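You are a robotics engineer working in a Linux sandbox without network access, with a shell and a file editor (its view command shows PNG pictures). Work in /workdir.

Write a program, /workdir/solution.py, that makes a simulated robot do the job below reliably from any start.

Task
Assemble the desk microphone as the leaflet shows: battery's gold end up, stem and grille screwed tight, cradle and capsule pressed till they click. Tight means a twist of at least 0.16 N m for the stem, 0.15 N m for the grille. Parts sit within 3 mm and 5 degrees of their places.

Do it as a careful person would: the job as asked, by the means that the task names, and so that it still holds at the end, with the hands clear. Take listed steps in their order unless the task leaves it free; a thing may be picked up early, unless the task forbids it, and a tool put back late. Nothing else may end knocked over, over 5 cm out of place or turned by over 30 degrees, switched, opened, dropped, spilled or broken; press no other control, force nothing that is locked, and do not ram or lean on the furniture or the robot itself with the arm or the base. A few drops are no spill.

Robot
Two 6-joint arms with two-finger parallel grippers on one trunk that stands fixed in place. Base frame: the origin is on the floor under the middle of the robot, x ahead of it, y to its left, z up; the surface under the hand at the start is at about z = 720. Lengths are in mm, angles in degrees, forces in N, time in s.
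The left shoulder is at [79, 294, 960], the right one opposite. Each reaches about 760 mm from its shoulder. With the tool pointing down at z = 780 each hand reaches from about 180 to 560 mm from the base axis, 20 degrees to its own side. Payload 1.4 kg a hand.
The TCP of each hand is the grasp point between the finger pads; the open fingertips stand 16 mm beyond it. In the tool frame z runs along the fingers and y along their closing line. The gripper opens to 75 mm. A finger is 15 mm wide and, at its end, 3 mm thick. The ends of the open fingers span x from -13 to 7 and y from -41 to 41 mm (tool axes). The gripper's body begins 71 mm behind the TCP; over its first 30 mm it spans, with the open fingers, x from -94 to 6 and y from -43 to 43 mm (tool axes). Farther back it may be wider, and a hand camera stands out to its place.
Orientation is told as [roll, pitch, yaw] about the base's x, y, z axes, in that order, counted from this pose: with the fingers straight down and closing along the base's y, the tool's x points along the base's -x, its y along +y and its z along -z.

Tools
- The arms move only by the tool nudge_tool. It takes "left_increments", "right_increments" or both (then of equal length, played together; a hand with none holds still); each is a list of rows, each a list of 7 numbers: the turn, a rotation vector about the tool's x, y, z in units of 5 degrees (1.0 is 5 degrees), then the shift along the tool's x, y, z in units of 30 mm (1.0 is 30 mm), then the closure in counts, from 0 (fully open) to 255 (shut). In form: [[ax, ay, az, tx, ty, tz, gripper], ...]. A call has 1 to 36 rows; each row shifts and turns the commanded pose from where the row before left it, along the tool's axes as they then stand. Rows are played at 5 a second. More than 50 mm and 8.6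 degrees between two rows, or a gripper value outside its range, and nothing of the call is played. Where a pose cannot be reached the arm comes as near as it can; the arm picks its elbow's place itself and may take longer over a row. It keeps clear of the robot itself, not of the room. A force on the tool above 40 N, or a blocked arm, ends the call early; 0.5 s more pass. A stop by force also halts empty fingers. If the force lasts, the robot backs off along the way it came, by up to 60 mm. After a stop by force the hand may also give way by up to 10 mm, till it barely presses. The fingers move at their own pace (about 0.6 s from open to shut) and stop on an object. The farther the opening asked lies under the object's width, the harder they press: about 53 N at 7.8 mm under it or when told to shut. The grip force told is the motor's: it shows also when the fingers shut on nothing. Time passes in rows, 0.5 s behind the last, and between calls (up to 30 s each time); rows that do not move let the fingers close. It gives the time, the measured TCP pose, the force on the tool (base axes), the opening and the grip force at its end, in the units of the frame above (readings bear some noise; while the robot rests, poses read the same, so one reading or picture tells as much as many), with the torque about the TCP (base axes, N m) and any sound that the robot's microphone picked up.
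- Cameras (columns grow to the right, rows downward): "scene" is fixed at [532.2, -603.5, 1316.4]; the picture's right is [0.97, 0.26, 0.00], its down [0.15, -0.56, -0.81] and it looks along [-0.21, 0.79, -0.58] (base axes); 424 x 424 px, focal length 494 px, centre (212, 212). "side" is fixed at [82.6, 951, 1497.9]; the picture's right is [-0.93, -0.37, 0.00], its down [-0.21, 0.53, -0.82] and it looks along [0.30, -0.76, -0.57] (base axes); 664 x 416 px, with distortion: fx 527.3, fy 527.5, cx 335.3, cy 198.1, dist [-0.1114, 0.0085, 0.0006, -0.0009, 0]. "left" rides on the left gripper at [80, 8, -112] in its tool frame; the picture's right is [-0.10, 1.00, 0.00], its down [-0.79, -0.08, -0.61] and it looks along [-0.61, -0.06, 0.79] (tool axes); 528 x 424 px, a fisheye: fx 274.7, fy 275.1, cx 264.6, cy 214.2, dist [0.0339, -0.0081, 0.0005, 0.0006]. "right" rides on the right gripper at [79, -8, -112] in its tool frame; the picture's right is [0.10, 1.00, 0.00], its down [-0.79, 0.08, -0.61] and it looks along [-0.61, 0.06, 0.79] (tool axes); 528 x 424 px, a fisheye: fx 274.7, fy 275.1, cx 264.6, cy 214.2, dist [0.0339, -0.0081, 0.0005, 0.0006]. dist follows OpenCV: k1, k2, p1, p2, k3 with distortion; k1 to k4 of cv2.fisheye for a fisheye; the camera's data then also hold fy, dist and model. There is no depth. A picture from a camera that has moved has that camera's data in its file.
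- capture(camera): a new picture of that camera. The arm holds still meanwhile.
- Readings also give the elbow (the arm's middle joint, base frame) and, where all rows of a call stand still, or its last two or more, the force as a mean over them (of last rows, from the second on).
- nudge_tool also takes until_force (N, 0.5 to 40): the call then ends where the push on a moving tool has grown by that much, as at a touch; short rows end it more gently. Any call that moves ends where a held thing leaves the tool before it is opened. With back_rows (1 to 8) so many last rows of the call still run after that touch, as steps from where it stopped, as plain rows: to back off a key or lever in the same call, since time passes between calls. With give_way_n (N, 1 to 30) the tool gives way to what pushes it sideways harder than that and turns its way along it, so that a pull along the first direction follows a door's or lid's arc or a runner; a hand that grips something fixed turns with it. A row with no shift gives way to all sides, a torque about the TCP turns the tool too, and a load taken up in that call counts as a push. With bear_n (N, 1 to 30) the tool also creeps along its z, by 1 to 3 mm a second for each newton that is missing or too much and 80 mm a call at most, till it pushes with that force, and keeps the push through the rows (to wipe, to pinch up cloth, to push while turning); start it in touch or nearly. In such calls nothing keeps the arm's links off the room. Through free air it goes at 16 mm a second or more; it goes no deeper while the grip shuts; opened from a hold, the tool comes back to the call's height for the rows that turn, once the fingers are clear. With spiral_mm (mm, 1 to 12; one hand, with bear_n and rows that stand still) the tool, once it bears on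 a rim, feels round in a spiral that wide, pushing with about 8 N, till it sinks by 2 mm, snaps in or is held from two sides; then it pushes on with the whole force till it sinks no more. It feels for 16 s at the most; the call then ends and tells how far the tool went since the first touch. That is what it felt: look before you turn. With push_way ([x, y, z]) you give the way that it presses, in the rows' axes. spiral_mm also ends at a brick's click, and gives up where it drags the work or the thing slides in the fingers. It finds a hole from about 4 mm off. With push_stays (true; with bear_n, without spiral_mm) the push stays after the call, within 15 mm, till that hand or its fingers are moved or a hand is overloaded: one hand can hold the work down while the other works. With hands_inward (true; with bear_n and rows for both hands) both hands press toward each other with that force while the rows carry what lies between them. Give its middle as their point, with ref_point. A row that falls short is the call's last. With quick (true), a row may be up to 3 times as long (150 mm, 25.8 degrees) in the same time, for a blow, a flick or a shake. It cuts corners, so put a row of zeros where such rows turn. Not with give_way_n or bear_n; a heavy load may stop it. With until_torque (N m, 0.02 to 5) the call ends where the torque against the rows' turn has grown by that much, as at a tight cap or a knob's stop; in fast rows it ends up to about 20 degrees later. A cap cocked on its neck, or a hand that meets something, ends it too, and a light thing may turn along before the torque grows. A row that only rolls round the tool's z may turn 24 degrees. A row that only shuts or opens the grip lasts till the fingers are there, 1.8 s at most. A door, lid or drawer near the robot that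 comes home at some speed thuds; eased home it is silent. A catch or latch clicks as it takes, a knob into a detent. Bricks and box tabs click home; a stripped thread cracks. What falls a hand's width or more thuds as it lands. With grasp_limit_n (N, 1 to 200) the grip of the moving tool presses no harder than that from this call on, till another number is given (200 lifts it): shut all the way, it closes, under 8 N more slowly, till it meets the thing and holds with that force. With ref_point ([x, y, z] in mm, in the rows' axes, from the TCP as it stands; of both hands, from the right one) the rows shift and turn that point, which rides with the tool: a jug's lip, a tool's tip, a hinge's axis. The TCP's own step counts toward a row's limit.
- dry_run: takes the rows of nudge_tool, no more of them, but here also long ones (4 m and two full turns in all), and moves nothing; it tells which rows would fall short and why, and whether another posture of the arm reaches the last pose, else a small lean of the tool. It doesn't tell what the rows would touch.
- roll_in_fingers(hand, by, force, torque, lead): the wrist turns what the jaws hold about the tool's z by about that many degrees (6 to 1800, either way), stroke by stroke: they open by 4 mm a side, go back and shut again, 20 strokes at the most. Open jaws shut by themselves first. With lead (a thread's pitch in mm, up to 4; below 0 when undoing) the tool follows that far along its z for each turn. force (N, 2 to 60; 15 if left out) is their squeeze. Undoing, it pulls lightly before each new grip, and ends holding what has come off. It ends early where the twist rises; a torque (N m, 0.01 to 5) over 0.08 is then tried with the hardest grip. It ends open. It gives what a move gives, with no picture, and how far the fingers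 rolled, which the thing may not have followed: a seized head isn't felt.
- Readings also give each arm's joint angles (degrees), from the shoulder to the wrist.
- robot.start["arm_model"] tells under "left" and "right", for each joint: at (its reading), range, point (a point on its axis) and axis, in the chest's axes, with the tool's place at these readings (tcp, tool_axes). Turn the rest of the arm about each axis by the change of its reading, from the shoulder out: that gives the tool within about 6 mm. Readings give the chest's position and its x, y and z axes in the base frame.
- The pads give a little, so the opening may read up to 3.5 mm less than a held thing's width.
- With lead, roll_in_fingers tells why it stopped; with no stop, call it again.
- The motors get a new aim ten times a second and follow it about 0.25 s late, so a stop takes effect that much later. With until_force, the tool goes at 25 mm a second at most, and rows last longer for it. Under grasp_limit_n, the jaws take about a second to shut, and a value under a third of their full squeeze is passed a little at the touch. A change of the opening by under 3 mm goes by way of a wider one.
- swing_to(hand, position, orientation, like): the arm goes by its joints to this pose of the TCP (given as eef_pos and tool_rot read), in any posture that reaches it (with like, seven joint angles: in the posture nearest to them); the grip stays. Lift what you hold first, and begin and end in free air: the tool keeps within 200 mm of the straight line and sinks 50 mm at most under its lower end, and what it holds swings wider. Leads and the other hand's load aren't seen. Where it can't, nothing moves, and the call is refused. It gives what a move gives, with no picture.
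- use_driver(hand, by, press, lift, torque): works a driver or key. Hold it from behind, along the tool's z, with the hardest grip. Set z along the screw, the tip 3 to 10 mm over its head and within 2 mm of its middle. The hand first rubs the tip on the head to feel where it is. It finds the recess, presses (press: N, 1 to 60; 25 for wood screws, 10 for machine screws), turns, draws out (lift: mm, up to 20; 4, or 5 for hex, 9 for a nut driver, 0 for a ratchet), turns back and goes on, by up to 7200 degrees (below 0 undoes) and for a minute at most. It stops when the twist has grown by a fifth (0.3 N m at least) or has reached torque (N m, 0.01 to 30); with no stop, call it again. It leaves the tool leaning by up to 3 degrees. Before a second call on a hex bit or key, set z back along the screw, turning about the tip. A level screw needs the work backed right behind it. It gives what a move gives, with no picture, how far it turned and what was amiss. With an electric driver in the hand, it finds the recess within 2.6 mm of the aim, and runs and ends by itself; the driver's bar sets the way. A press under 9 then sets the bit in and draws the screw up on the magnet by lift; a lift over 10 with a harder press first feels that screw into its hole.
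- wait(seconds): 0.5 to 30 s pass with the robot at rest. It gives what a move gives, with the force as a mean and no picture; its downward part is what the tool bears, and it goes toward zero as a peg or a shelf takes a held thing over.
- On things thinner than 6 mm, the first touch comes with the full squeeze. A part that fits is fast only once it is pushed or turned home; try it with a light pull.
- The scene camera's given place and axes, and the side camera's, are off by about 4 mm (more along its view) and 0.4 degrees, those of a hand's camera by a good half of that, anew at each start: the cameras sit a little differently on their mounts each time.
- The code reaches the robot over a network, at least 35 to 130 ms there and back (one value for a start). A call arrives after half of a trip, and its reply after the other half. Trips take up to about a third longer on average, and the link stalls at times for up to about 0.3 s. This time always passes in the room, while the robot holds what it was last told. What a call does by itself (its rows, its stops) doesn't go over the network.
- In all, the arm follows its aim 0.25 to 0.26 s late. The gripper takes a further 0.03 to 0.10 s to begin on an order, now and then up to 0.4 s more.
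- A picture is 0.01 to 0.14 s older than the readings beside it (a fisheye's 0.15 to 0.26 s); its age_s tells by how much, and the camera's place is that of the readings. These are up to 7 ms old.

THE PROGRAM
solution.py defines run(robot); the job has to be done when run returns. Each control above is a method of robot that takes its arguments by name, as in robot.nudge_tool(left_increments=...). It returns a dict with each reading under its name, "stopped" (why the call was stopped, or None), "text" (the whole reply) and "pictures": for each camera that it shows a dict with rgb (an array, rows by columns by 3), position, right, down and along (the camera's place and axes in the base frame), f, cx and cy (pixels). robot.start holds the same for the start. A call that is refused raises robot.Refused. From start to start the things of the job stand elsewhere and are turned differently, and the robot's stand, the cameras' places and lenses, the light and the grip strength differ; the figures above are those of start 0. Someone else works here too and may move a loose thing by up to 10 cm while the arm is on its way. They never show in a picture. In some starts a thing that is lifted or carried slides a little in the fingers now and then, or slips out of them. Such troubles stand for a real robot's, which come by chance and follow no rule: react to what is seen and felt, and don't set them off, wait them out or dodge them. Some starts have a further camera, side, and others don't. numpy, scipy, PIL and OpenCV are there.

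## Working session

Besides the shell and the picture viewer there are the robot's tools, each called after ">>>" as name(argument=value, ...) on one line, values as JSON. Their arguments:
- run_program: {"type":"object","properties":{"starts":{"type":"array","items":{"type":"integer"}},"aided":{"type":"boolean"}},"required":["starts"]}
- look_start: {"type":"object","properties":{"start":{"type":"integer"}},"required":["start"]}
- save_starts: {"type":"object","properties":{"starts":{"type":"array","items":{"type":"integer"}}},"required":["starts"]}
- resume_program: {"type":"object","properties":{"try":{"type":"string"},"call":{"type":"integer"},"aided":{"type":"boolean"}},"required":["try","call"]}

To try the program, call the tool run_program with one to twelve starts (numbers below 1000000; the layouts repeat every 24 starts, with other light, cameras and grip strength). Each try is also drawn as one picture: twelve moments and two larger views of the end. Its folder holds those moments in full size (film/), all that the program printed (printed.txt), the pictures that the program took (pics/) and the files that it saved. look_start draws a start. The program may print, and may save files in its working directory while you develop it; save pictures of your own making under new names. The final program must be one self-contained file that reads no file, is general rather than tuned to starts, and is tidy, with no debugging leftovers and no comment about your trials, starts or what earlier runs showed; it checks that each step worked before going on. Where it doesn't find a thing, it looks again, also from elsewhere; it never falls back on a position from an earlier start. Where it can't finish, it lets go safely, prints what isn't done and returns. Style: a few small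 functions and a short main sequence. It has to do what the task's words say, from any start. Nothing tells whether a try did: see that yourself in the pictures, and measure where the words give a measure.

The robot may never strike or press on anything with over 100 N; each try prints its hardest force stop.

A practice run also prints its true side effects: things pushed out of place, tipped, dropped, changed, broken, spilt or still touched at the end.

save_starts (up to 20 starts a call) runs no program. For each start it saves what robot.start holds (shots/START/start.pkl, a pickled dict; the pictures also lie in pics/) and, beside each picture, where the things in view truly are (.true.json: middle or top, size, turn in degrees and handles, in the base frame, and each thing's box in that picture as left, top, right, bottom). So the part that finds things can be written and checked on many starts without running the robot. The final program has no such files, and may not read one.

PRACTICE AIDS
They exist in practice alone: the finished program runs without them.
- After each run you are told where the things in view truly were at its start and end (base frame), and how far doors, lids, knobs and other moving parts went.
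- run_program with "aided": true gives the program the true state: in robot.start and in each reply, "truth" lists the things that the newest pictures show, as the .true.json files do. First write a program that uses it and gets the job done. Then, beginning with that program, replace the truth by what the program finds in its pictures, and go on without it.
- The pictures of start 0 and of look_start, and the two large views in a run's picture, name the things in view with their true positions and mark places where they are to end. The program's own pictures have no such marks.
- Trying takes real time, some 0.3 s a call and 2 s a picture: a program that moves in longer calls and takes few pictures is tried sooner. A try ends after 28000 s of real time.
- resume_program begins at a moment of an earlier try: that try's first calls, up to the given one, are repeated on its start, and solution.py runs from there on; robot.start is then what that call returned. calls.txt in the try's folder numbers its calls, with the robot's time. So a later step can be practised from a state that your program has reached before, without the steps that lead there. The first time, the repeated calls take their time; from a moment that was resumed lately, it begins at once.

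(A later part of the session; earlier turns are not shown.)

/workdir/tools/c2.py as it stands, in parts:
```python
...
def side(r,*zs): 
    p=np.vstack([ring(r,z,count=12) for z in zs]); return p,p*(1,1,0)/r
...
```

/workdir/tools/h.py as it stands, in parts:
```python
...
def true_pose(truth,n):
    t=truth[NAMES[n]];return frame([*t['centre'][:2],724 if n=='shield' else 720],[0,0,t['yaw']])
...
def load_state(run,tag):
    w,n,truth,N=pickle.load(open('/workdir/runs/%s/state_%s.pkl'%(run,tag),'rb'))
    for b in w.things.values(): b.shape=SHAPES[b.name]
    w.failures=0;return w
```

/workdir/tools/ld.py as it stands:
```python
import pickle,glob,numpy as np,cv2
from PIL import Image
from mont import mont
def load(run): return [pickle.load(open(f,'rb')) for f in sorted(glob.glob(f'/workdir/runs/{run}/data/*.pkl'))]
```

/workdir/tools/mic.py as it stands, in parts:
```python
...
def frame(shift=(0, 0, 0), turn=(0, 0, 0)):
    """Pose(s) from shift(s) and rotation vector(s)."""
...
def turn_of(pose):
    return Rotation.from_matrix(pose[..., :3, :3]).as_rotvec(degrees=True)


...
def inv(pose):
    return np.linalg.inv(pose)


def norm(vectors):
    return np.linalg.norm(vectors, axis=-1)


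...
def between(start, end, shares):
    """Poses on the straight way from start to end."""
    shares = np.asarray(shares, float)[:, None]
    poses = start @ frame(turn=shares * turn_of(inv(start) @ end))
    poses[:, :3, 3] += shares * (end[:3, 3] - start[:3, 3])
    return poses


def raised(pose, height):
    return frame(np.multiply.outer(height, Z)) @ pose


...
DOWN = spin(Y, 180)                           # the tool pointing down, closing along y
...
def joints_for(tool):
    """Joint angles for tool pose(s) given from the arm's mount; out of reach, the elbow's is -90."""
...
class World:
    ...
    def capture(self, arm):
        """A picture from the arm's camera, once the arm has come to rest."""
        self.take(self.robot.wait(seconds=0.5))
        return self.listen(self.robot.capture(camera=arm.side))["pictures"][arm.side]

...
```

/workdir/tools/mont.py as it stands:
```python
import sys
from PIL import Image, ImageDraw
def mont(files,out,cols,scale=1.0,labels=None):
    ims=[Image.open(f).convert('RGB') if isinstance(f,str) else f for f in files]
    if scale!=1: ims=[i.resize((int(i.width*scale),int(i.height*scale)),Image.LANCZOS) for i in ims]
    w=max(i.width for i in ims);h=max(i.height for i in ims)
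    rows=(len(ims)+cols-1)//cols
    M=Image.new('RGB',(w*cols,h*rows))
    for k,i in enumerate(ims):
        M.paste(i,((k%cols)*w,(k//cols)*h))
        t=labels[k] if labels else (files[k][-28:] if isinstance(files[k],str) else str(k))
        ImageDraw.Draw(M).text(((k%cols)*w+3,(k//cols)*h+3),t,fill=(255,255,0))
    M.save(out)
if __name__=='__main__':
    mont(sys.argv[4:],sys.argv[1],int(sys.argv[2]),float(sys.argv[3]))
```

>>> resume_program(try="041_start54", call=237, aided=true)

```text
start 54: the program ran to its end; ended at 398 s after 14 calls; force stops 0; side effects: mic cradle is still touched; picture: runs/043_start54/film.png
truly, at the start (base frame, mm): cast foot middle [505.0, 59.0, 735.0], turned 91.0 degrees; microphone body middle [534.0, -93.0, 755.0], turned 0.0 degrees; battery middle [566.0, 268.0, 745.0], turned -93.0 degrees; foam sleeve middle [556.0, 192.0, 736.0], turned 73.0 degrees; pop shield middle [500.0, 191.0, 812.0], turned -90.0 degrees; stem middle [414.0, 314.0, 744.0], turned -88.0 degrees; shock cradle middle [386.0, 157.0, 740.0], turned 156.0 degrees; capsule middle [444.0, -50.0, 736.0], turned 177.0 degrees; grille middle [424.0, -132.0, 743.0], turned 59.0 degrees; link plug middle [510.0, 365.0, 740.0], turned -90.0 degrees; camera bracket middle [400.0, 427.0, 725.0], turned -94.0 degrees; lock pin middle [514.0, 430.0, 727.0], turned -90.0 degrees; lock pin middle [514.0, 485.0, 727.0], turned -90.0 degrees; thumb nut middle [361.0, 560.0, 733.0], turned -90.0 degrees; leaflet middle [668.0, 57.0, 867.0], turned -88.0 degrees; leaflet middle [669.0, 610.0, 867.0], turned -90.0 degrees
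truly, at the end (base frame, mm): cast foot middle [503.0, 61.0, 735.0], turned 90.0 degrees; microphone body middle [534.0, -93.0, 755.0], turned 0.0 degrees; battery middle [566.0, 268.0, 745.0], turned -93.0 degrees; foam sleeve middle [556.0, 192.0, 736.0], turned 73.0 degrees; pop shield middle [500.0, 191.0, 812.0], turned -90.0 degrees; stem middle [491.0, 61.0, 762.0], turned -118.0 degrees; shock cradle middle [483.0, 62.0, 822.0], turned -161.0 degrees; capsule middle [444.0, -50.0, 736.0], turned 177.0 degrees; grille middle [424.0, -132.0, 743.0], turned 59.0 degrees; leaflet middle [668.0, 57.0, 867.0], turned -88.0 degrees; link plug middle [510.0, 365.0, 740.0], turned -90.0 degrees; lock pin middle [514.0, 430.0, 727.0], turned -90.0 degrees; camera bracket middle [400.0, 427.0, 725.0], turned -94.0 degrees; lock pin middle [514.0, 485.0, 727.0], turned -90.0 degrees
381.40 [495.5, 66.5, 836.5] [-1.1, -4.8, -27.5] [27.8, 69.4, 0.0, 28.4, 77.5, 88.9, 0.3] [9.6, -5.5, -0.8]
t: 381.4
left_eef_pos: [495.5, 66.5, 836.5]
left_tool_rot: [-1.1, -4.8, -27.5]
left_force: [9.6, -5.5, -0.8]
left_torque: [0.02, 0.09, -0.04]
left_width: 52.8
left_grip_force: 57.2
left_joint angles: [27.8, 69.4, 0.0, 28.4, 77.5, 88.9, 0.3]
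left_elbow: [296.0, 174.9, 1053.1]
right_eef_pos: [219.6, -
382.60 [498.4, 64.9, 837.0] [-1.1, -5.6, -27.5] [27.8, 69.4, 0.0, 28.1, 76.9, 88.9, 0.3] [9.9, -4.2, 0.3]
383.70 [497.2, 65.4, 835.0] [-1.1, -5.2, -27.5] [27.8, 69.4, 0.0, 28.6, 76.8, 88.9, 0.3] [9.7, -4.7, -0.3]
384.90 [497.2, 65.4, 835.0] [-1.1, -5.2, -27.5] [27.8, 69.4, 0.0, 28.6, 76.8, 88.9, 0.3] [9.0, -4.4, 0.5]
386.00 [497.2, 65.4, 835.1] [-1.1, -5.2, -27.6] [27.8, 69.3, 0.0, 28.7, 76.8, 88.9, 0.3] [8.6, -4.6, -0.6]
387.10 [497.1, 65.4, 835.1] [-1.1, -5.2, -27.6] [27.8, 69.3, 0.0, 28.7, 76.8, 88.9, 0.3] [8.7, -4.2, -0.9]
388.30 [497.1, 65.4, 835.2] [-1.1, -5.2, -27.6] [27.8, 69.3, 0.0, 28.7, 76.8, 88.9, 0.3] [8.9, -4.6, -0.9]
389.40 [497.1, 65.4, 835.2] [-1.1, -5.2, -27.6] [27.8, 69.3, 0.0, 28.7, 76.8, 88.9, 0.3] [8.6, -3.7, -0.9]
390.60 [497.1, 65.4, 835.2] [-1.1, -5.2, -27.6] [27.8, 69.3, 0.0, 28.7, 76.8, 88.9, 0.3] [8.1, -4.5, -1.2]
391.70 [497.0, 65.4, 835.3] [-1.1, -5.2, -27.6] [27.8, 69.3, 0.0, 28.7, 76.8, 88.9, 0.3] [8.8, -3.6, -0.7]
392.80 [497.0, 65.4, 835.3] [-1.1, -5.2, -27.6] [27.8, 69.3, 0.0, 28.7, 76.8, 88.9, 0.3] [7.9, -4.5, 0.4]
394.10 [497.0, 65.4, 835.4] [-1.1, -5.2, -27.6] [27.8, 69.3, 0.0, 28.8, 76.8, 88.9, 0.3] [8.1, -4.5, 0.2]
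395.30 [497.0, 65.4, 835.4] [-1.1, -5.2, -27.6] [27.8, 69.2, 0.0, 28.8, 76.8, 88.9, 0.3] [9.0, -4.2, -1.1]
396.40 [496.9, 65.3, 835.5] [-1.1, -5.2, -27.6] [27.8, 69.2, 0.0, 28.8, 76.8, 88.9, 0.3] [8.2, -4.1, -0.7]
397.60 [496.9, 65.3, 835.5] [-1.1, -5.2, -27.6] [27.8, 69.2, 0.0, 28.8, 76.8, 88.9, 0.3] [8.1, -3.9, -0.8]
```

```bash
cd /workdir; ls runs/043_start54/film; tools/py tools/mont.py view/a.jpg 2 0.6 runs/041_start54/o036.jpg runs/041_start54/o041.jpg; grep -n 'age_s' -o -H runs/041_start54/pics/239_left.json; cat runs/041_start54/pics/*239*.json | head -c 900
```

```text
00_0s.png
01_27s.png
02_47s.png
03_76s.png
04_92s.png
05_117s.png
06_143s.png
07_180s.png
08_216s.png
09_276s.png
10_327s.png
11_398s.pnggrep: runs/041_start54/pics/239_left.json: No such file or directory
cat: 'runs/041_start54/pics/*239*.json': No such file or directory
```

View /workdir/view/a.jpg

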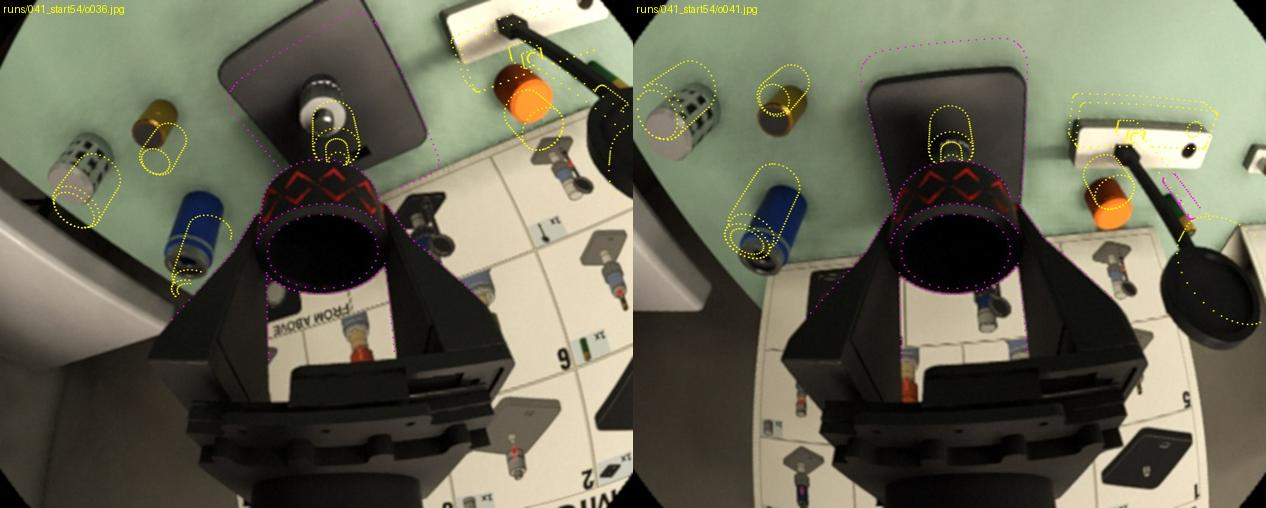

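```bash
cd /workdir; cat > solution.py <<'E'
import numpy as np,cv2
def run(robot):
    ref=None;L=[]
    for k in range(16):
        r=robot.capture(camera='left');p=r['pictures']['left'];rgb=p['rgb'].astype(float)
        m=(rgb[...,0]>1.7*rgb[...,1])&(rgb[...,0]>150);m[200:]=0;m[:,:350]=0;y,x=np.nonzero(m)
        print(r.get('t'),'age',p.get('age_s'),'%.1f %.1f'%(x.mean(),y.mean()),np.round(p['position'],1),np.round(p['along'],3),[k for k in r if k!='pictures'] if not k else '')
        if k>9: robot.wait(seconds=.5)
E
```

```text
(no output)
```

>>> resume_program(try="041_start54", call=237, aided=true)

```text
start 54: the program ran to its end; ended at 391 s after 22 calls; force stops 0; side effects: mic cradle is still touched; picture: runs/044_start54/film.png
truly, at the start (base frame, mm): cast foot middle [505.0, 59.0, 735.0], turned 91.0 degrees; microphone body middle [534.0, -93.0, 755.0], turned 0.0 degrees; battery middle [566.0, 268.0, 745.0], turned -93.0 degrees; foam sleeve middle [556.0, 192.0, 736.0], turned 73.0 degrees; pop shield middle [500.0, 191.0, 812.0], turned -90.0 degrees; stem middle [414.0, 314.0, 744.0], turned -88.0 degrees; shock cradle middle [386.0, 157.0, 740.0], turned 156.0 degrees; capsule middle [444.0, -50.0, 736.0], turned 177.0 degrees; grille middle [424.0, -132.0, 743.0], turned 59.0 degrees; link plug middle [510.0, 365.0, 740.0], turned -90.0 degrees; camera bracket middle [400.0, 427.0, 725.0], turned -94.0 degrees; lock pin middle [514.0, 430.0, 727.0], turned -90.0 degrees; lock pin middle [514.0, 485.0, 727.0], turned -90.0 degrees; thumb nut middle [361.0, 560.0, 733.0], turned -90.0 degrees; leaflet middle [668.0, 57.0, 867.0], turned -88.0 degrees; leaflet middle [669.0, 610.0, 867.0], turned -90.0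 degrees
truly, at the end (base frame, mm): cast foot middle [503.0, 61.0, 735.0], turned 90.0 degrees; microphone body middle [534.0, -93.0, 755.0], turned 0.0 degrees; battery middle [566.0, 268.0, 745.0], turned -93.0 degrees; foam sleeve middle [556.0, 192.0, 736.0], turned 73.0 degrees; pop shield middle [500.0, 191.0, 812.0], turned -90.0 degrees; stem middle [491.0, 61.0, 762.0], turned -118.0 degrees; shock cradle middle [483.0, 62.0, 821.0], turned -161.0 degrees; capsule middle [444.0, -50.0, 736.0], turned 177.0 degrees; grille middle [424.0, -132.0, 743.0], turned 59.0 degrees; leaflet middle [668.0, 57.0, 867.0], turned -88.0 degrees; link plug middle [510.0, 365.0, 740.0], turned -90.0 degrees; lock pin middle [514.0, 430.0, 727.0], turned -90.0 degrees; camera bracket middle [400.0, 427.0, 725.0], turned -94.0 degrees; lock pin middle [514.0, 485.0, 727.0], turned -90.0 degrees
None age 0.199 435.3 45.5 [422.7 116.4 943.4] [ 0.563 -0.378 -0.736] ['stopped', 'text', 'taken', 'truth']
None age 0.212 431.6 41.8 [422.9 116.3 942.9] [ 0.564 -0.378 -0.734] 
None age 0.206 438.8 46.6 [423.7 116.1 942.3] [ 0.568 -0.38  -0.73 ] 
None age 0.19 434.1 48.4 [423.9 116.  942. ] [ 0.569 -0.381 -0.729] 
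None age 0.217 439.1 58.1 [423.9 115.9 942. ] [ 0.57  -0.381 -0.728] 
None age 0.2 441.3 65.4 [423.9 115.9 941.9] [ 0.57  -0.381 -0.728] 
None age 0.207 436.2 69.7 [424.  115.9 942. ] [ 0.57  -0.381 -0.728] 
None age 0.201 442.0 80.1 [424.  115.9 941.9] [ 0.57  -0.381 -0.728] 
None age 0.205 436.0 84.5 [424.3 115.5 941.8] [ 0.57  -0.381 -0.728] 
None age 0.188 438.5 97.4 [424.3 115.4 941.7] [ 0.57  -0.381 -0.728] 
None age 0.205 436.6 99.6 [424.3 115.4 941.7] [ 0.57  -0.382 -0.728] 
None age 0.188 443.2 123.6 [423.4 116.1 940.8] [ 0.566 -0.379 -0.732] 
None age 0.203 438.1 119.6 [423.4 116.1 940.8] [ 0.566 -0.379 -0.732] 
None age 0.206 437.9 119.7 [423.4 116.1 940.8] [ 0.566 -0.379 -0.732] 
None age 0.199 440.7 124.3 [423.3 116.  940.9] [ 0.566 -0.379 -0.732] 
None age 0.214 443.4 123.8 [423.3 116.  940.9] [ 0.566 -0.379 -0.732]
```

```bash
cd /workdir; ls runs/044_start54/pics | tr '\n' ' ' | cut -c1-600; echo; tail -23 runs/044_start54/calls.txt | tr '\n' ';'; tools/py tools/mont.py view/a.jpg 3 0.8 $(ls runs/044_start54/pics/*left.png | tail -16 | sed -n '1p;5p;8p;11p;12p;16p')
```

```text
277_left.json 277_left.png 278_left.json 278_left.png 279_left.json 279_left.png 280_left.json 280_left.png 281_left.json 281_left.png 282_left.json 282_left.png 283_left.json 283_left.png 284_left.json 284_left.png 285_left.json 285_left.png 286_left.json 286_left.png 287_left.json 287_left.png 289_left.json 289_left.png 291_left.json 291_left.png 293_left.json 293_left.png 295_left.json 295_left.png 297_left.json 297_left.png 

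237 381.4 s nudge_tool;238 381.6 s capture;239 381.8 s capture;240 381.9 s capture;241 382.1 s capture;242 382.2 s capture;243 382.4 s capture;244 382.5 s capture;245 382.7 s capture;246 382.9 s capture;247 383.0 s capture;248 383.1 s capture;249 384.3 s wait;250 384.4 s capture;251 385.6 s wait;252 385.7 s capture;253 386.9 s wait;254 387.0 s capture;255 388.2 s wait;256 388.3 s capture;257 389.4 s wait;258 389.6 s capture;259 390.7 s wait;
```

View /workdir/view/a.jpg

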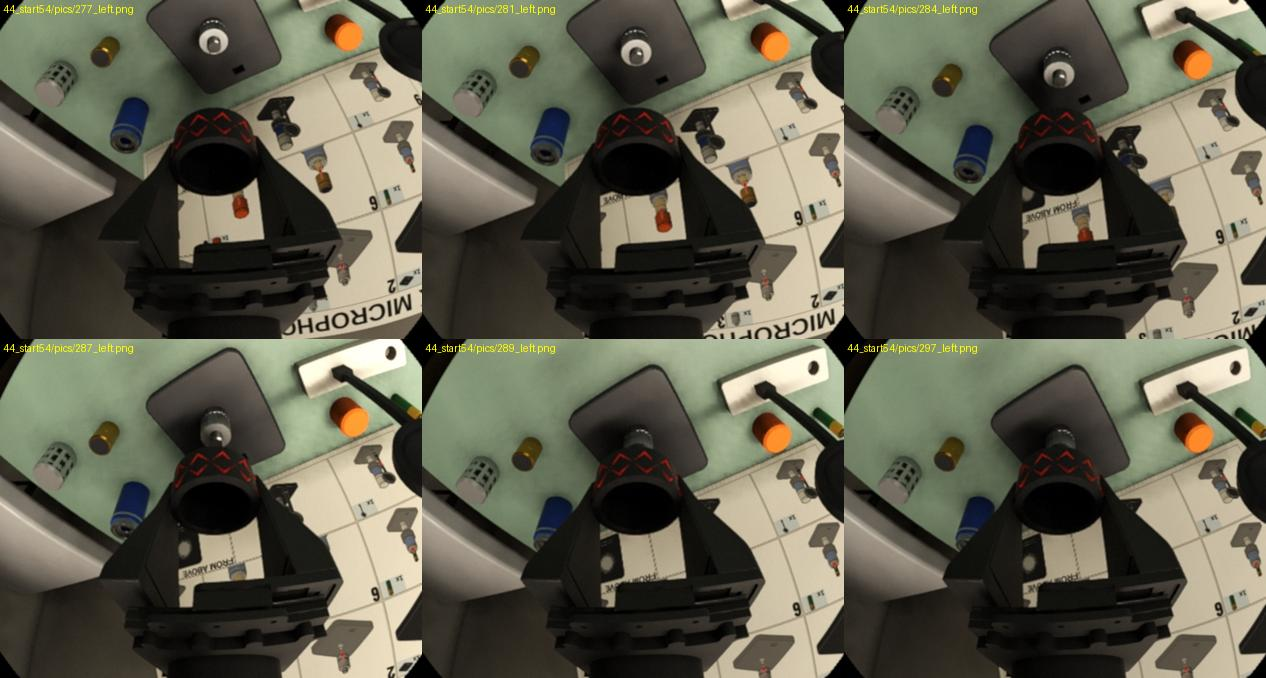

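```bash
cd /workdir; ls runs/044_start54/film | tail -2; cp runs/044_start54/film/11* view/a.png; tools/py -c "
from PIL import Image
print(Image.open('view/a.png').size, Image.open('runs/044_start54/film.png').size)"
```

```text
10_391s.png
11_391s.png
(640, 400) (1280, 1000)
```

View /workdir/runs/044_start54/film.png

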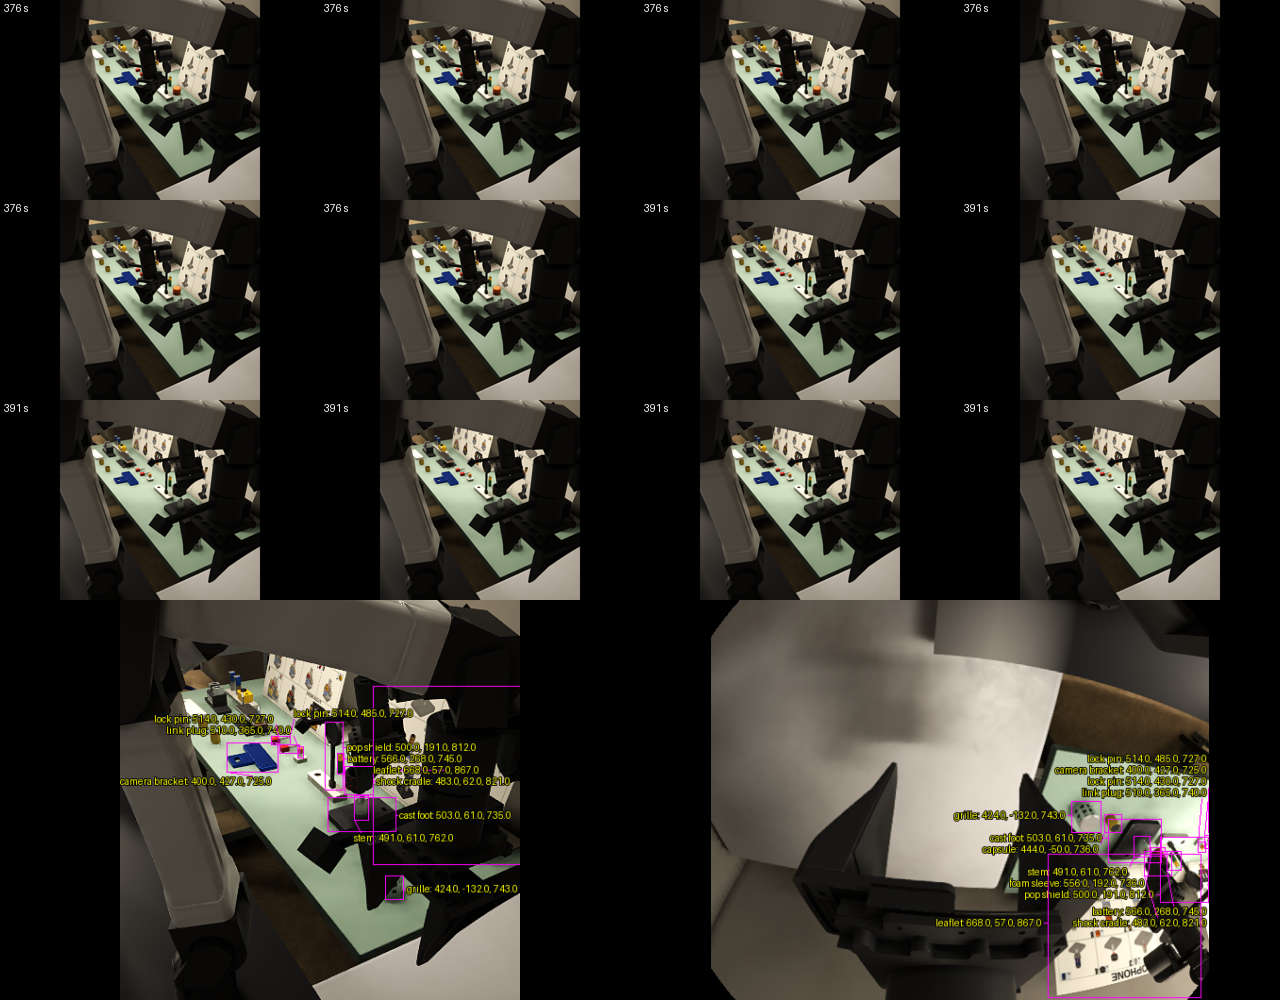

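```bash
cd /workdir; cat > solution.py <<'E'
import sys; sys.path.insert(0,'/workdir/tools')
from h import *
def run(robot):
    mount=load_state('041_start54','cradle').arms[0].kin.mount
    def rd(r): return frame(r['left_eef_pos'],Rotation.from_euler('xyz',r['left_tool_rot'],degrees=True).as_rotvec(degrees=True))@DOWN
    r=robot.wait(seconds=3);cmd=[rd(r)]
    def go(p,pace):
        n=int(norm((p-cmd[0])[:3,3])/pace)+2
        P=np.array([cmd[0],*between(cmd[0],p,np.sin(np.arange(1,n+1)*np.pi/2/n)**2)]);S=inv(P[:-1])@P[1:];cmd[0]=p
        return robot.nudge_tool(left_increments=[[*turn_of(s)/5,*s[:3,3]/30,255] for s in S])
    p0=raised(cmd[0],35);go(p0,10);u=(p0[:3,3]-mount)*(1,1,0);u/=norm(u)
    def at(bend):
        d=np.arange(-200,30,.5);P=frame(np.outer(d,u))@p0;q=joints_for(frame(-mount)@P)[:,2]+76.2
        return P[np.argmin(abs(q-bend))]
    for bend,pace in((60,12),(45,12),(36,12),(28,12),(20,12),(12,12),(28,12),(70,25),(28,25),(70,25),(20,25),(70,25),(40,25)):
        r=go(at(bend),pace);out=[]
        for k in range(4):
            if k: r=robot.wait(seconds=.5)
            c=robot.capture(camera='left');t=[t for t in c['truth'] if t['name']=='shock cradle'][0];p=rd(r)
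            e=np.array(t['centre'])-p[:3,3]
            out.append('r%.0f z%.0f t%.0f F%.0f'%(e@u,e[2],t['tilt'],np.array(r['left_force'])@u))
        print(bend,pace,r['left_joint angles'][1:5],' | '.join(out))
E
```

```text
(no output)
```

>>> resume_program(try="041_start54", call=237, aided=true)

```text
start 54: the program ran to its end; ended at 458 s after 106 calls; force stops 0; side effects: mic cradle is still touched; picture: runs/045_start54/film.png
truly, at the start (base frame, mm): cast foot middle [505.0, 59.0, 735.0], turned 91.0 degrees; microphone body middle [534.0, -93.0, 755.0], turned 0.0 degrees; battery middle [566.0, 268.0, 745.0], turned -93.0 degrees; foam sleeve middle [556.0, 192.0, 736.0], turned 73.0 degrees; pop shield middle [500.0, 191.0, 812.0], turned -90.0 degrees; stem middle [414.0, 314.0, 744.0], turned -88.0 degrees; shock cradle middle [386.0, 157.0, 740.0], turned 156.0 degrees; capsule middle [444.0, -50.0, 736.0], turned 177.0 degrees; grille middle [424.0, -132.0, 743.0], turned 59.0 degrees; link plug middle [510.0, 365.0, 740.0], turned -90.0 degrees; camera bracket middle [400.0, 427.0, 725.0], turned -94.0 degrees; lock pin middle [514.0, 430.0, 727.0], turned -90.0 degrees; lock pin middle [514.0, 485.0, 727.0], turned -90.0 degrees; thumb nut middle [361.0, 560.0, 733.0], turned -90.0 degrees; leaflet middle [668.0, 57.0, 867.0], turned -88.0 degrees; leaflet middle [669.0, 610.0, 867.0], turned -90.0 degrees
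truly, at the end (base frame, mm): cast foot middle [503.0, 61.0, 735.0], turned 90.0 degrees; microphone body middle [534.0, -93.0, 755.0], turned 0.0 degrees; battery middle [566.0, 268.0, 745.0], turned -93.0 degrees; foam sleeve middle [556.0, 192.0, 736.0], turned 73.0 degrees; pop shield middle [500.0, 191.0, 812.0], turned -90.0 degrees; stem middle [491.0, 61.0, 762.0], turned -118.0 degrees; shock cradle middle [459.0, 72.0, 859.0], turned -161.0 degrees; capsule middle [444.0, -50.0, 736.0], turned 177.0 degrees; grille middle [424.0, -132.0, 743.0], turned 59.0 degrees; leaflet middle [668.0, 57.0, 867.0], turned -88.0 degrees; link plug middle [510.0, 365.0, 740.0], turned -90.0 degrees; camera bracket middle [400.0, 427.0, 725.0], turned -94.0 degrees; lock pin middle [514.0, 430.0, 727.0], turned -90.0 degrees; lock pin middle [514.0, 485.0, 727.0], turned -90.0 degrees
60 12 [38.9, 0.0, 77.1, 56.9] r-72 z-51 t5 F-4 | r-69 z-54 t11 F-10 | r-23 z-28 t4 F-9 | r2 z-9 t1 F-9
45 12 [47.6, 0.0, 62.2, 63.5] r1 z-11 t0 F-9 | r1 z-11 t0 F-2 | r1 z-11 t0 F-3 | r1 z-11 t0 F-3
36 12 [52.5, 0.0, 53.4, 67.5] r0 z-11 t0 F-3 | r0 z-11 t0 F-1 | r0 z-11 t0 F-2 | r0 z-11 t0 F-2
28 12 [56.2, 0.0, 46.3, 70.8] r-1 z-11 t0 F-13 | r-2 z-11 t0 F-3 | r-2 z-11 t0 F-3 | r-2 z-11 t0 F-2
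20 12 [59.7, 0.0, 39.2, 74.1] r-2 z-12 t0 F2 | r-2 z-12 t0 F5 | r-3 z-11 t0 F5 | r-2 z-11 t0 F5
12 12 [62.8, 0.0, 33.7, 76.9] r-4 z-12 t0 F1 | r-5 z-12 t0 F7 | r-5 z-13 t0 F6 | r-5 z-13 t0 F5
28 12 [56.6, 0.0, 47.2, 70.4] r-14 z-21 t3 F1 | r-1 z-12 t1 F-5 | r-2 z-12 t1 F-4 | r-2 z-12 t1 F-4
70 25 [34.2, 0.0, 87.1, 53.4] r2 z-11 t1 F-2 | r2 z-11 t1 F-4 | r2 z-11 t1 F-3 | r2 z-10 t1 F-4
28 25 [56.3, 0.0, 45.7, 71.1] r5 z-5 t2 F2 | r-1 z-11 t0 F5 | r-1 z-11 t0 F4 | r-1 z-11 t0 F4
70 25 [34.2, 0.0, 87.1, 53.3] r1 z-11 t1 F-1 | r2 z-11 t1 F-4 | r2 z-10 t1 F-4 | r2 z-10 t1 F-5
20 25 [60.3, 0.0, 39.8, 74.0] r18 z6 t3 F6 | r-3 z-12 t1 F9 | r-3 z-12 t1 F10 | r-2 z-12 t1 F9
70 25 [34.0, 0.0, 87.2, 53.0] r-18 z-23 t4 F3 | r2 z-11 t1 F-3 | r2 z-10 t1 F-3 | r2 z-10 t1 F-4
40 25 [49.9, 0.0, 57.6, 65.6] r0 z-10 t1 F-3 | r0 z-11 t0 F-1 | r0 z-11 t0 F-0 | r0 z-11 t0 F-0
```

```bash
cd /workdir; ls runs/041_start54/pics | head -8; head -c 1500 tools/ba.py; echo ......; head -c 1200 tools/kin.py; echo; ls -la tools/*.py | awk '{print $6,$7,$8,$9}' | sed 's/tools.//' | sort | awk '{printf "%s %s; ",$3,$4}'
```

```text
000_left.json
000_left.png
000_right.json
000_right.png
000_scene.json
000_scene.png
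000_side.json
000_side.png
import sys; sys.path.insert(0,'tools')
from ld import *; from vis import *
import scipy.sparse as sp, scipy.sparse.linalg as spl
np.set_printoptions(precision=2,suppress=True,linewidth=200)
RIMS={'cast foot':[[4.7,30,'a']],
'stem':[[13,36,'a'],[6,36,'n'],[5,48,'a'],[13,0,'n']],
'shock cradle':[[22,41,'a'],[26,41,'a']],
'microphone body':[[7.5,65,'a'],[13.5,71,'a'],[18.5,71,'a'],[21,60,'n'],[21,1,'n']],
'battery':[[7,49,'a'],[7,0,'n'],[7,33,'n']],
'capsule':[[13,31,'a'],[11,32,'a'],[13,1,'n']],
'foam sleeve':[[17.5,30,'a'],[17.5,1,'n']],
'grille':[[19.5,47,'a'],[22,43,'a'],[22,0,'n']]}
G={}
for n,v in RIMS.items():
    for k,(r,z,_) in enumerate(v): G[n,k,'r']=r;G[n,k,'z']=z
G.update({'w':52,'h':63.5,'zt':16,'wb':52,'hb':63.5,'stud':12,'sy':-46.5,'sw':6.5,'sh':4.5,'sz':18})
keys=list(G);gi={k:i for i,k in enumerate(keys)};g0=np.array([G[k] for k in keys],float);g=g0.copy()
def curves(n,cam):
    "points as linear maps of g: B (N,3,len(g)), const, tangents; cam in part frame"
    B=[];C=[];T=[]
    def add(c,t,**kw): pass
    for k,(r,z,kind) in enumerate(RIMS[n]):
        for a in np.linspace(0,2*np.pi,int(12+r*1.5),endpoint=False):
            u=np.array([np.cos(a),np.sin(a),0])
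            if kind=='n' and u@cam<r+.15*np.hypot(*cam[:2]): continue
            b=np.zeros((3,len(g)));b[:,gi[n,k,'r']]=u;b[2,gi[n,k,'z']]=1
            if n=='cast foot': b[1,gi['stud']]=1
            B.append(b);C.append(np.zeros(3));T.append([-u[1],u[0],0])
    if n=='cast foot':
        for ax,(......
import numpy as np, pickle
from scipy.spatial.transform import Rotation as Rot
from scipy.optimize import least_squares
R0=np.diag([-1.,1,-1])
def rot(rpy): return Rot.from_euler('xyz',rpy,degrees=True).as_matrix()@R0
class Kin:
    def __init__(s,start,h):
        m=start['arm_model'][h]; idx=[0,1,3,4,5,6]
        s.at=np.array(m['at'])[idx]; s.rng=np.array(m['range'])[idx]
        s.pt=np.array(m['point'])[idx]+start['chest position']; s.ax=np.array(m['axis'])[idx]
        s.ax/=np.linalg.norm(s.ax,axis=1)[:,None]
        s.p=np.array(m['tcp'])+start['chest position']; s.R=np.array(m['tool_axes']).T
    def fk(s,q,full=False):
        R=np.eye(3);t=np.zeros(3);P=[];A=[]
        for k in range(6):
            P.append(R@s.pt[k]+t);A.append(R@s.ax[k])
            Rk=Rot.from_rotvec(s.ax[k]*(q[k]-s.at[k]),degrees=True).as_matrix()
            t=t+R@(s.pt[k]-Rk@s.pt[k]);R=R@Rk
        if full: return R@s.p+t,R@s.R,np.array(P),np.array(A)
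        return R@s.p+t,R@s.R
    def ik(s,p,R,q=None):
        q=s.at.copy() if q is None else np.array(q,float)
        for it in range(60):
            pp,RR,P,A=s.fk(q,True)
            e=np.r_[p-pp,200*Rot.from_matrix(R@RR.T).as_rotvec()]
       
04:40 mont.py; 04:40 summ.py; 04:44 kin.py; 04:44 t1.py; 04:46 dev.py; 04:50 ld.py; 04:50 t2.py; 04:51 t3.py; 04:52 t4.py; 04:53 t5.py; 04:54 ba.py; 04:54 vis.py; 04:55 t6.py; 04:57 t7.py; 04:58 t8.py; 05:00 t10.py; 05:00 t9.py; 05:03 replay.py; 05:30 t11.py; 05:32 t12.py; 05:33 t13.py; 05:34 t14.py; 05:41 m.py; 05:55 t15.py; 06:50 t17.py; 06:55 t16.py; 06:58 mic_old.py; 07:03 sv.py; 07:08 c1.py; 07:09 c2.py; 07:09 c3.py; 07:18 c5.py; 07:19 c6.py; 07:20 c4.py; 07:39 c7.py; 07:42 c8.py; 07:54 p2.py; 08:12 p3.py; 08:16 t18.py; 08:18 p1.py; 08:19 ed.py; 08:34 t19.py; 09:27 dev_solution.py; 12:04 dv.py; 12:04 h.py; 12:04 mic.py; 12:35 t20.py; 
```

```bash
cd /workdir; cat > tools/t21.py <<'E'
from h import *
import glob
for run in '039_start48 039_start51 041_start50 041_start52 041_start53 041_start54 041_start55'.split():
    tag=[t for t in('shield','sleeve','battery') if os.path.exists('runs/%s/state_%s.pkl'%(run,t))][0]
    w,n,T,N=pickle.load(open('runs/%s/state_%s.pkl'%(run,tag),'rb'))
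    print(run,'foot est-true',(w.things['foot'].pose-true_pose(T,'foot'))[:3,3])
    for a in w.arms: e=a.kin.errors;print('  ',a.side[0],'off',e[:6],'sag',e[6:12],'shift',e[18:],'cam',a.camera.local[:3,3],'mount',a.kin.mount)
E
tools/py tools/t21.py
```

```text
039_start48 foot est-true [ 4.4 -5.   0. ]
   l off [ 0.1 -0.4 -0.6 -1.1 -0.6  4.7] sag [0.  1.6 1.9 5.7 9.3 0. ] shift [0.2 0.2 0.8] cam [  79.6    8.2 -117.9] mount [ 59.9 300.1 960.1]
   r off [-0.5 -1.2  0.  -1.4 -0.6  0.9] sag [0.  2.  1.8 3.  5.4 0. ] shift [-2.9 -1.2 -0.8] cam [  81.2   -7.5 -113.6] mount [  59.9 -299.9  960.1]
039_start51 foot est-true [-1.  -0.5  0. ]
   l off [-0.6 -1.3  0.2 -0.1  2.1 -2.5] sag [0.  1.7 1.8 1.3 6.7 0. ] shift [-0.6 -3.7 -3.1] cam [  78.4    7.3 -114.9] mount [ 60.1 300.  959.8]
   r off [-0.7 -0.9 -0.5  1.7  1.2  3.2] sag [0.  1.  1.2 9.8 7.5 0. ] shift [ 3.1  2.3 -4.3] cam [  76.1   -7.5 -112.8] mount [  60.1 -300.   959.8]
041_start50 foot est-true [-2.2 -2.4  0. ]
   l off [ 0.  -1.1 -0.4  0.4 -0.2 -1.7] sag [0.  2.3 1.  4.5 3.  0. ] shift [-2.4  0.8 -3.3] cam [  79.5    7.8 -113.5] mount [ 60.1 300.1 960.1]
   r off [-0.6 -0.2 -0.9  3.1 -0.3 -0.3] sag [ 0.   1.6  1.2 -1.1 12.5  0. ] shift [ 2.4 -1.6 -3. ] cam [  79.    -7.3 -112.2] mount [  60.1 -299.9  960.1]
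041_start52 foot est-true [-0.8  9.4  0. ]
   l off [ 1.2 -0.3 -0.7  3.   1.3 -1.9] sag [0.  1.  1.2 8.4 8.1 0. ] shift [-2.2 -0.4 -3.1] cam [  77.5    6.3 -112.5] mount [ 60.2 300.  960. ]
   r off [ 1.6 -0.7 -0.6 -1.9  0.2  0.4] sag [0.  1.9 3.  5.  4.4 0. ] shift [-1.4 -1.1  1.1] cam [  82.6   -8.4 -115.6] mount [  60.2 -300.   960. ]
041_start53 foot est-true [-3.9  4.1  0. ]
   l off [ 0.8 -0.6  0.2  1.5 -0.5 -3.1] sag [ 0.   2.   1.2  7.3 12.2  0. ] shift [ 2.6 -0.3 -0.1] cam [  75.1    7.8 -109.9] mount [ 60.  300.  960.2]
   r off [ 0.6 -0.8 -1.4  1.2 -1.3  1.3] sag [0.  2.2 1.9 3.7 4.1 0. ] shift [-2.7  1.3 -4.9] cam [  77.4   -8.3 -112.9] mount [  60.  -300.   960.2]
041_start54 foot est-true [26.2 -4.   0. ]
   l off [-0.6  3.2 -4.  -3.7  1.2  2.1] sag [ 0.  -1.8  1.1 -4.1  1.7  0. ] shift [-6.5  3.7  4.9] cam [  75.     5.2 -111.1] mount [ 60.  299.9 959.9]
   r off [-0.8  0.  -1.2 -1.6  0.7 -2.8] sag [0.  1.  1.2 1.3 3.4 0. ] shift [ 8.5 -4.5 -1.5] cam [  79.9   -7.9 -115.6] mount [  60.  -300.1  959.9]
041_start55 foot est-true [16.4  2.6  0. ]
   l off [ 0.2 -0.7 -0.3 -2.   0.4  2.3] sag [ 0.   1.9 -1.1  6.  -0.2  0. ] shift [ 3.3  4.2 -1.4] cam [  77.6    7.5 -112.7] mount [ 60.  300.  960.2]
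   r off [ 0.5 -0.4 -0.7 -4.3 -1.3 -1.6] sag [0.  0.8 2.4 6.9 4.  0. ] shift [-1.5 -0.9  1. ] cam [  76.5   -7.8 -113.2] mount [  60.  -300.   960.2]
```

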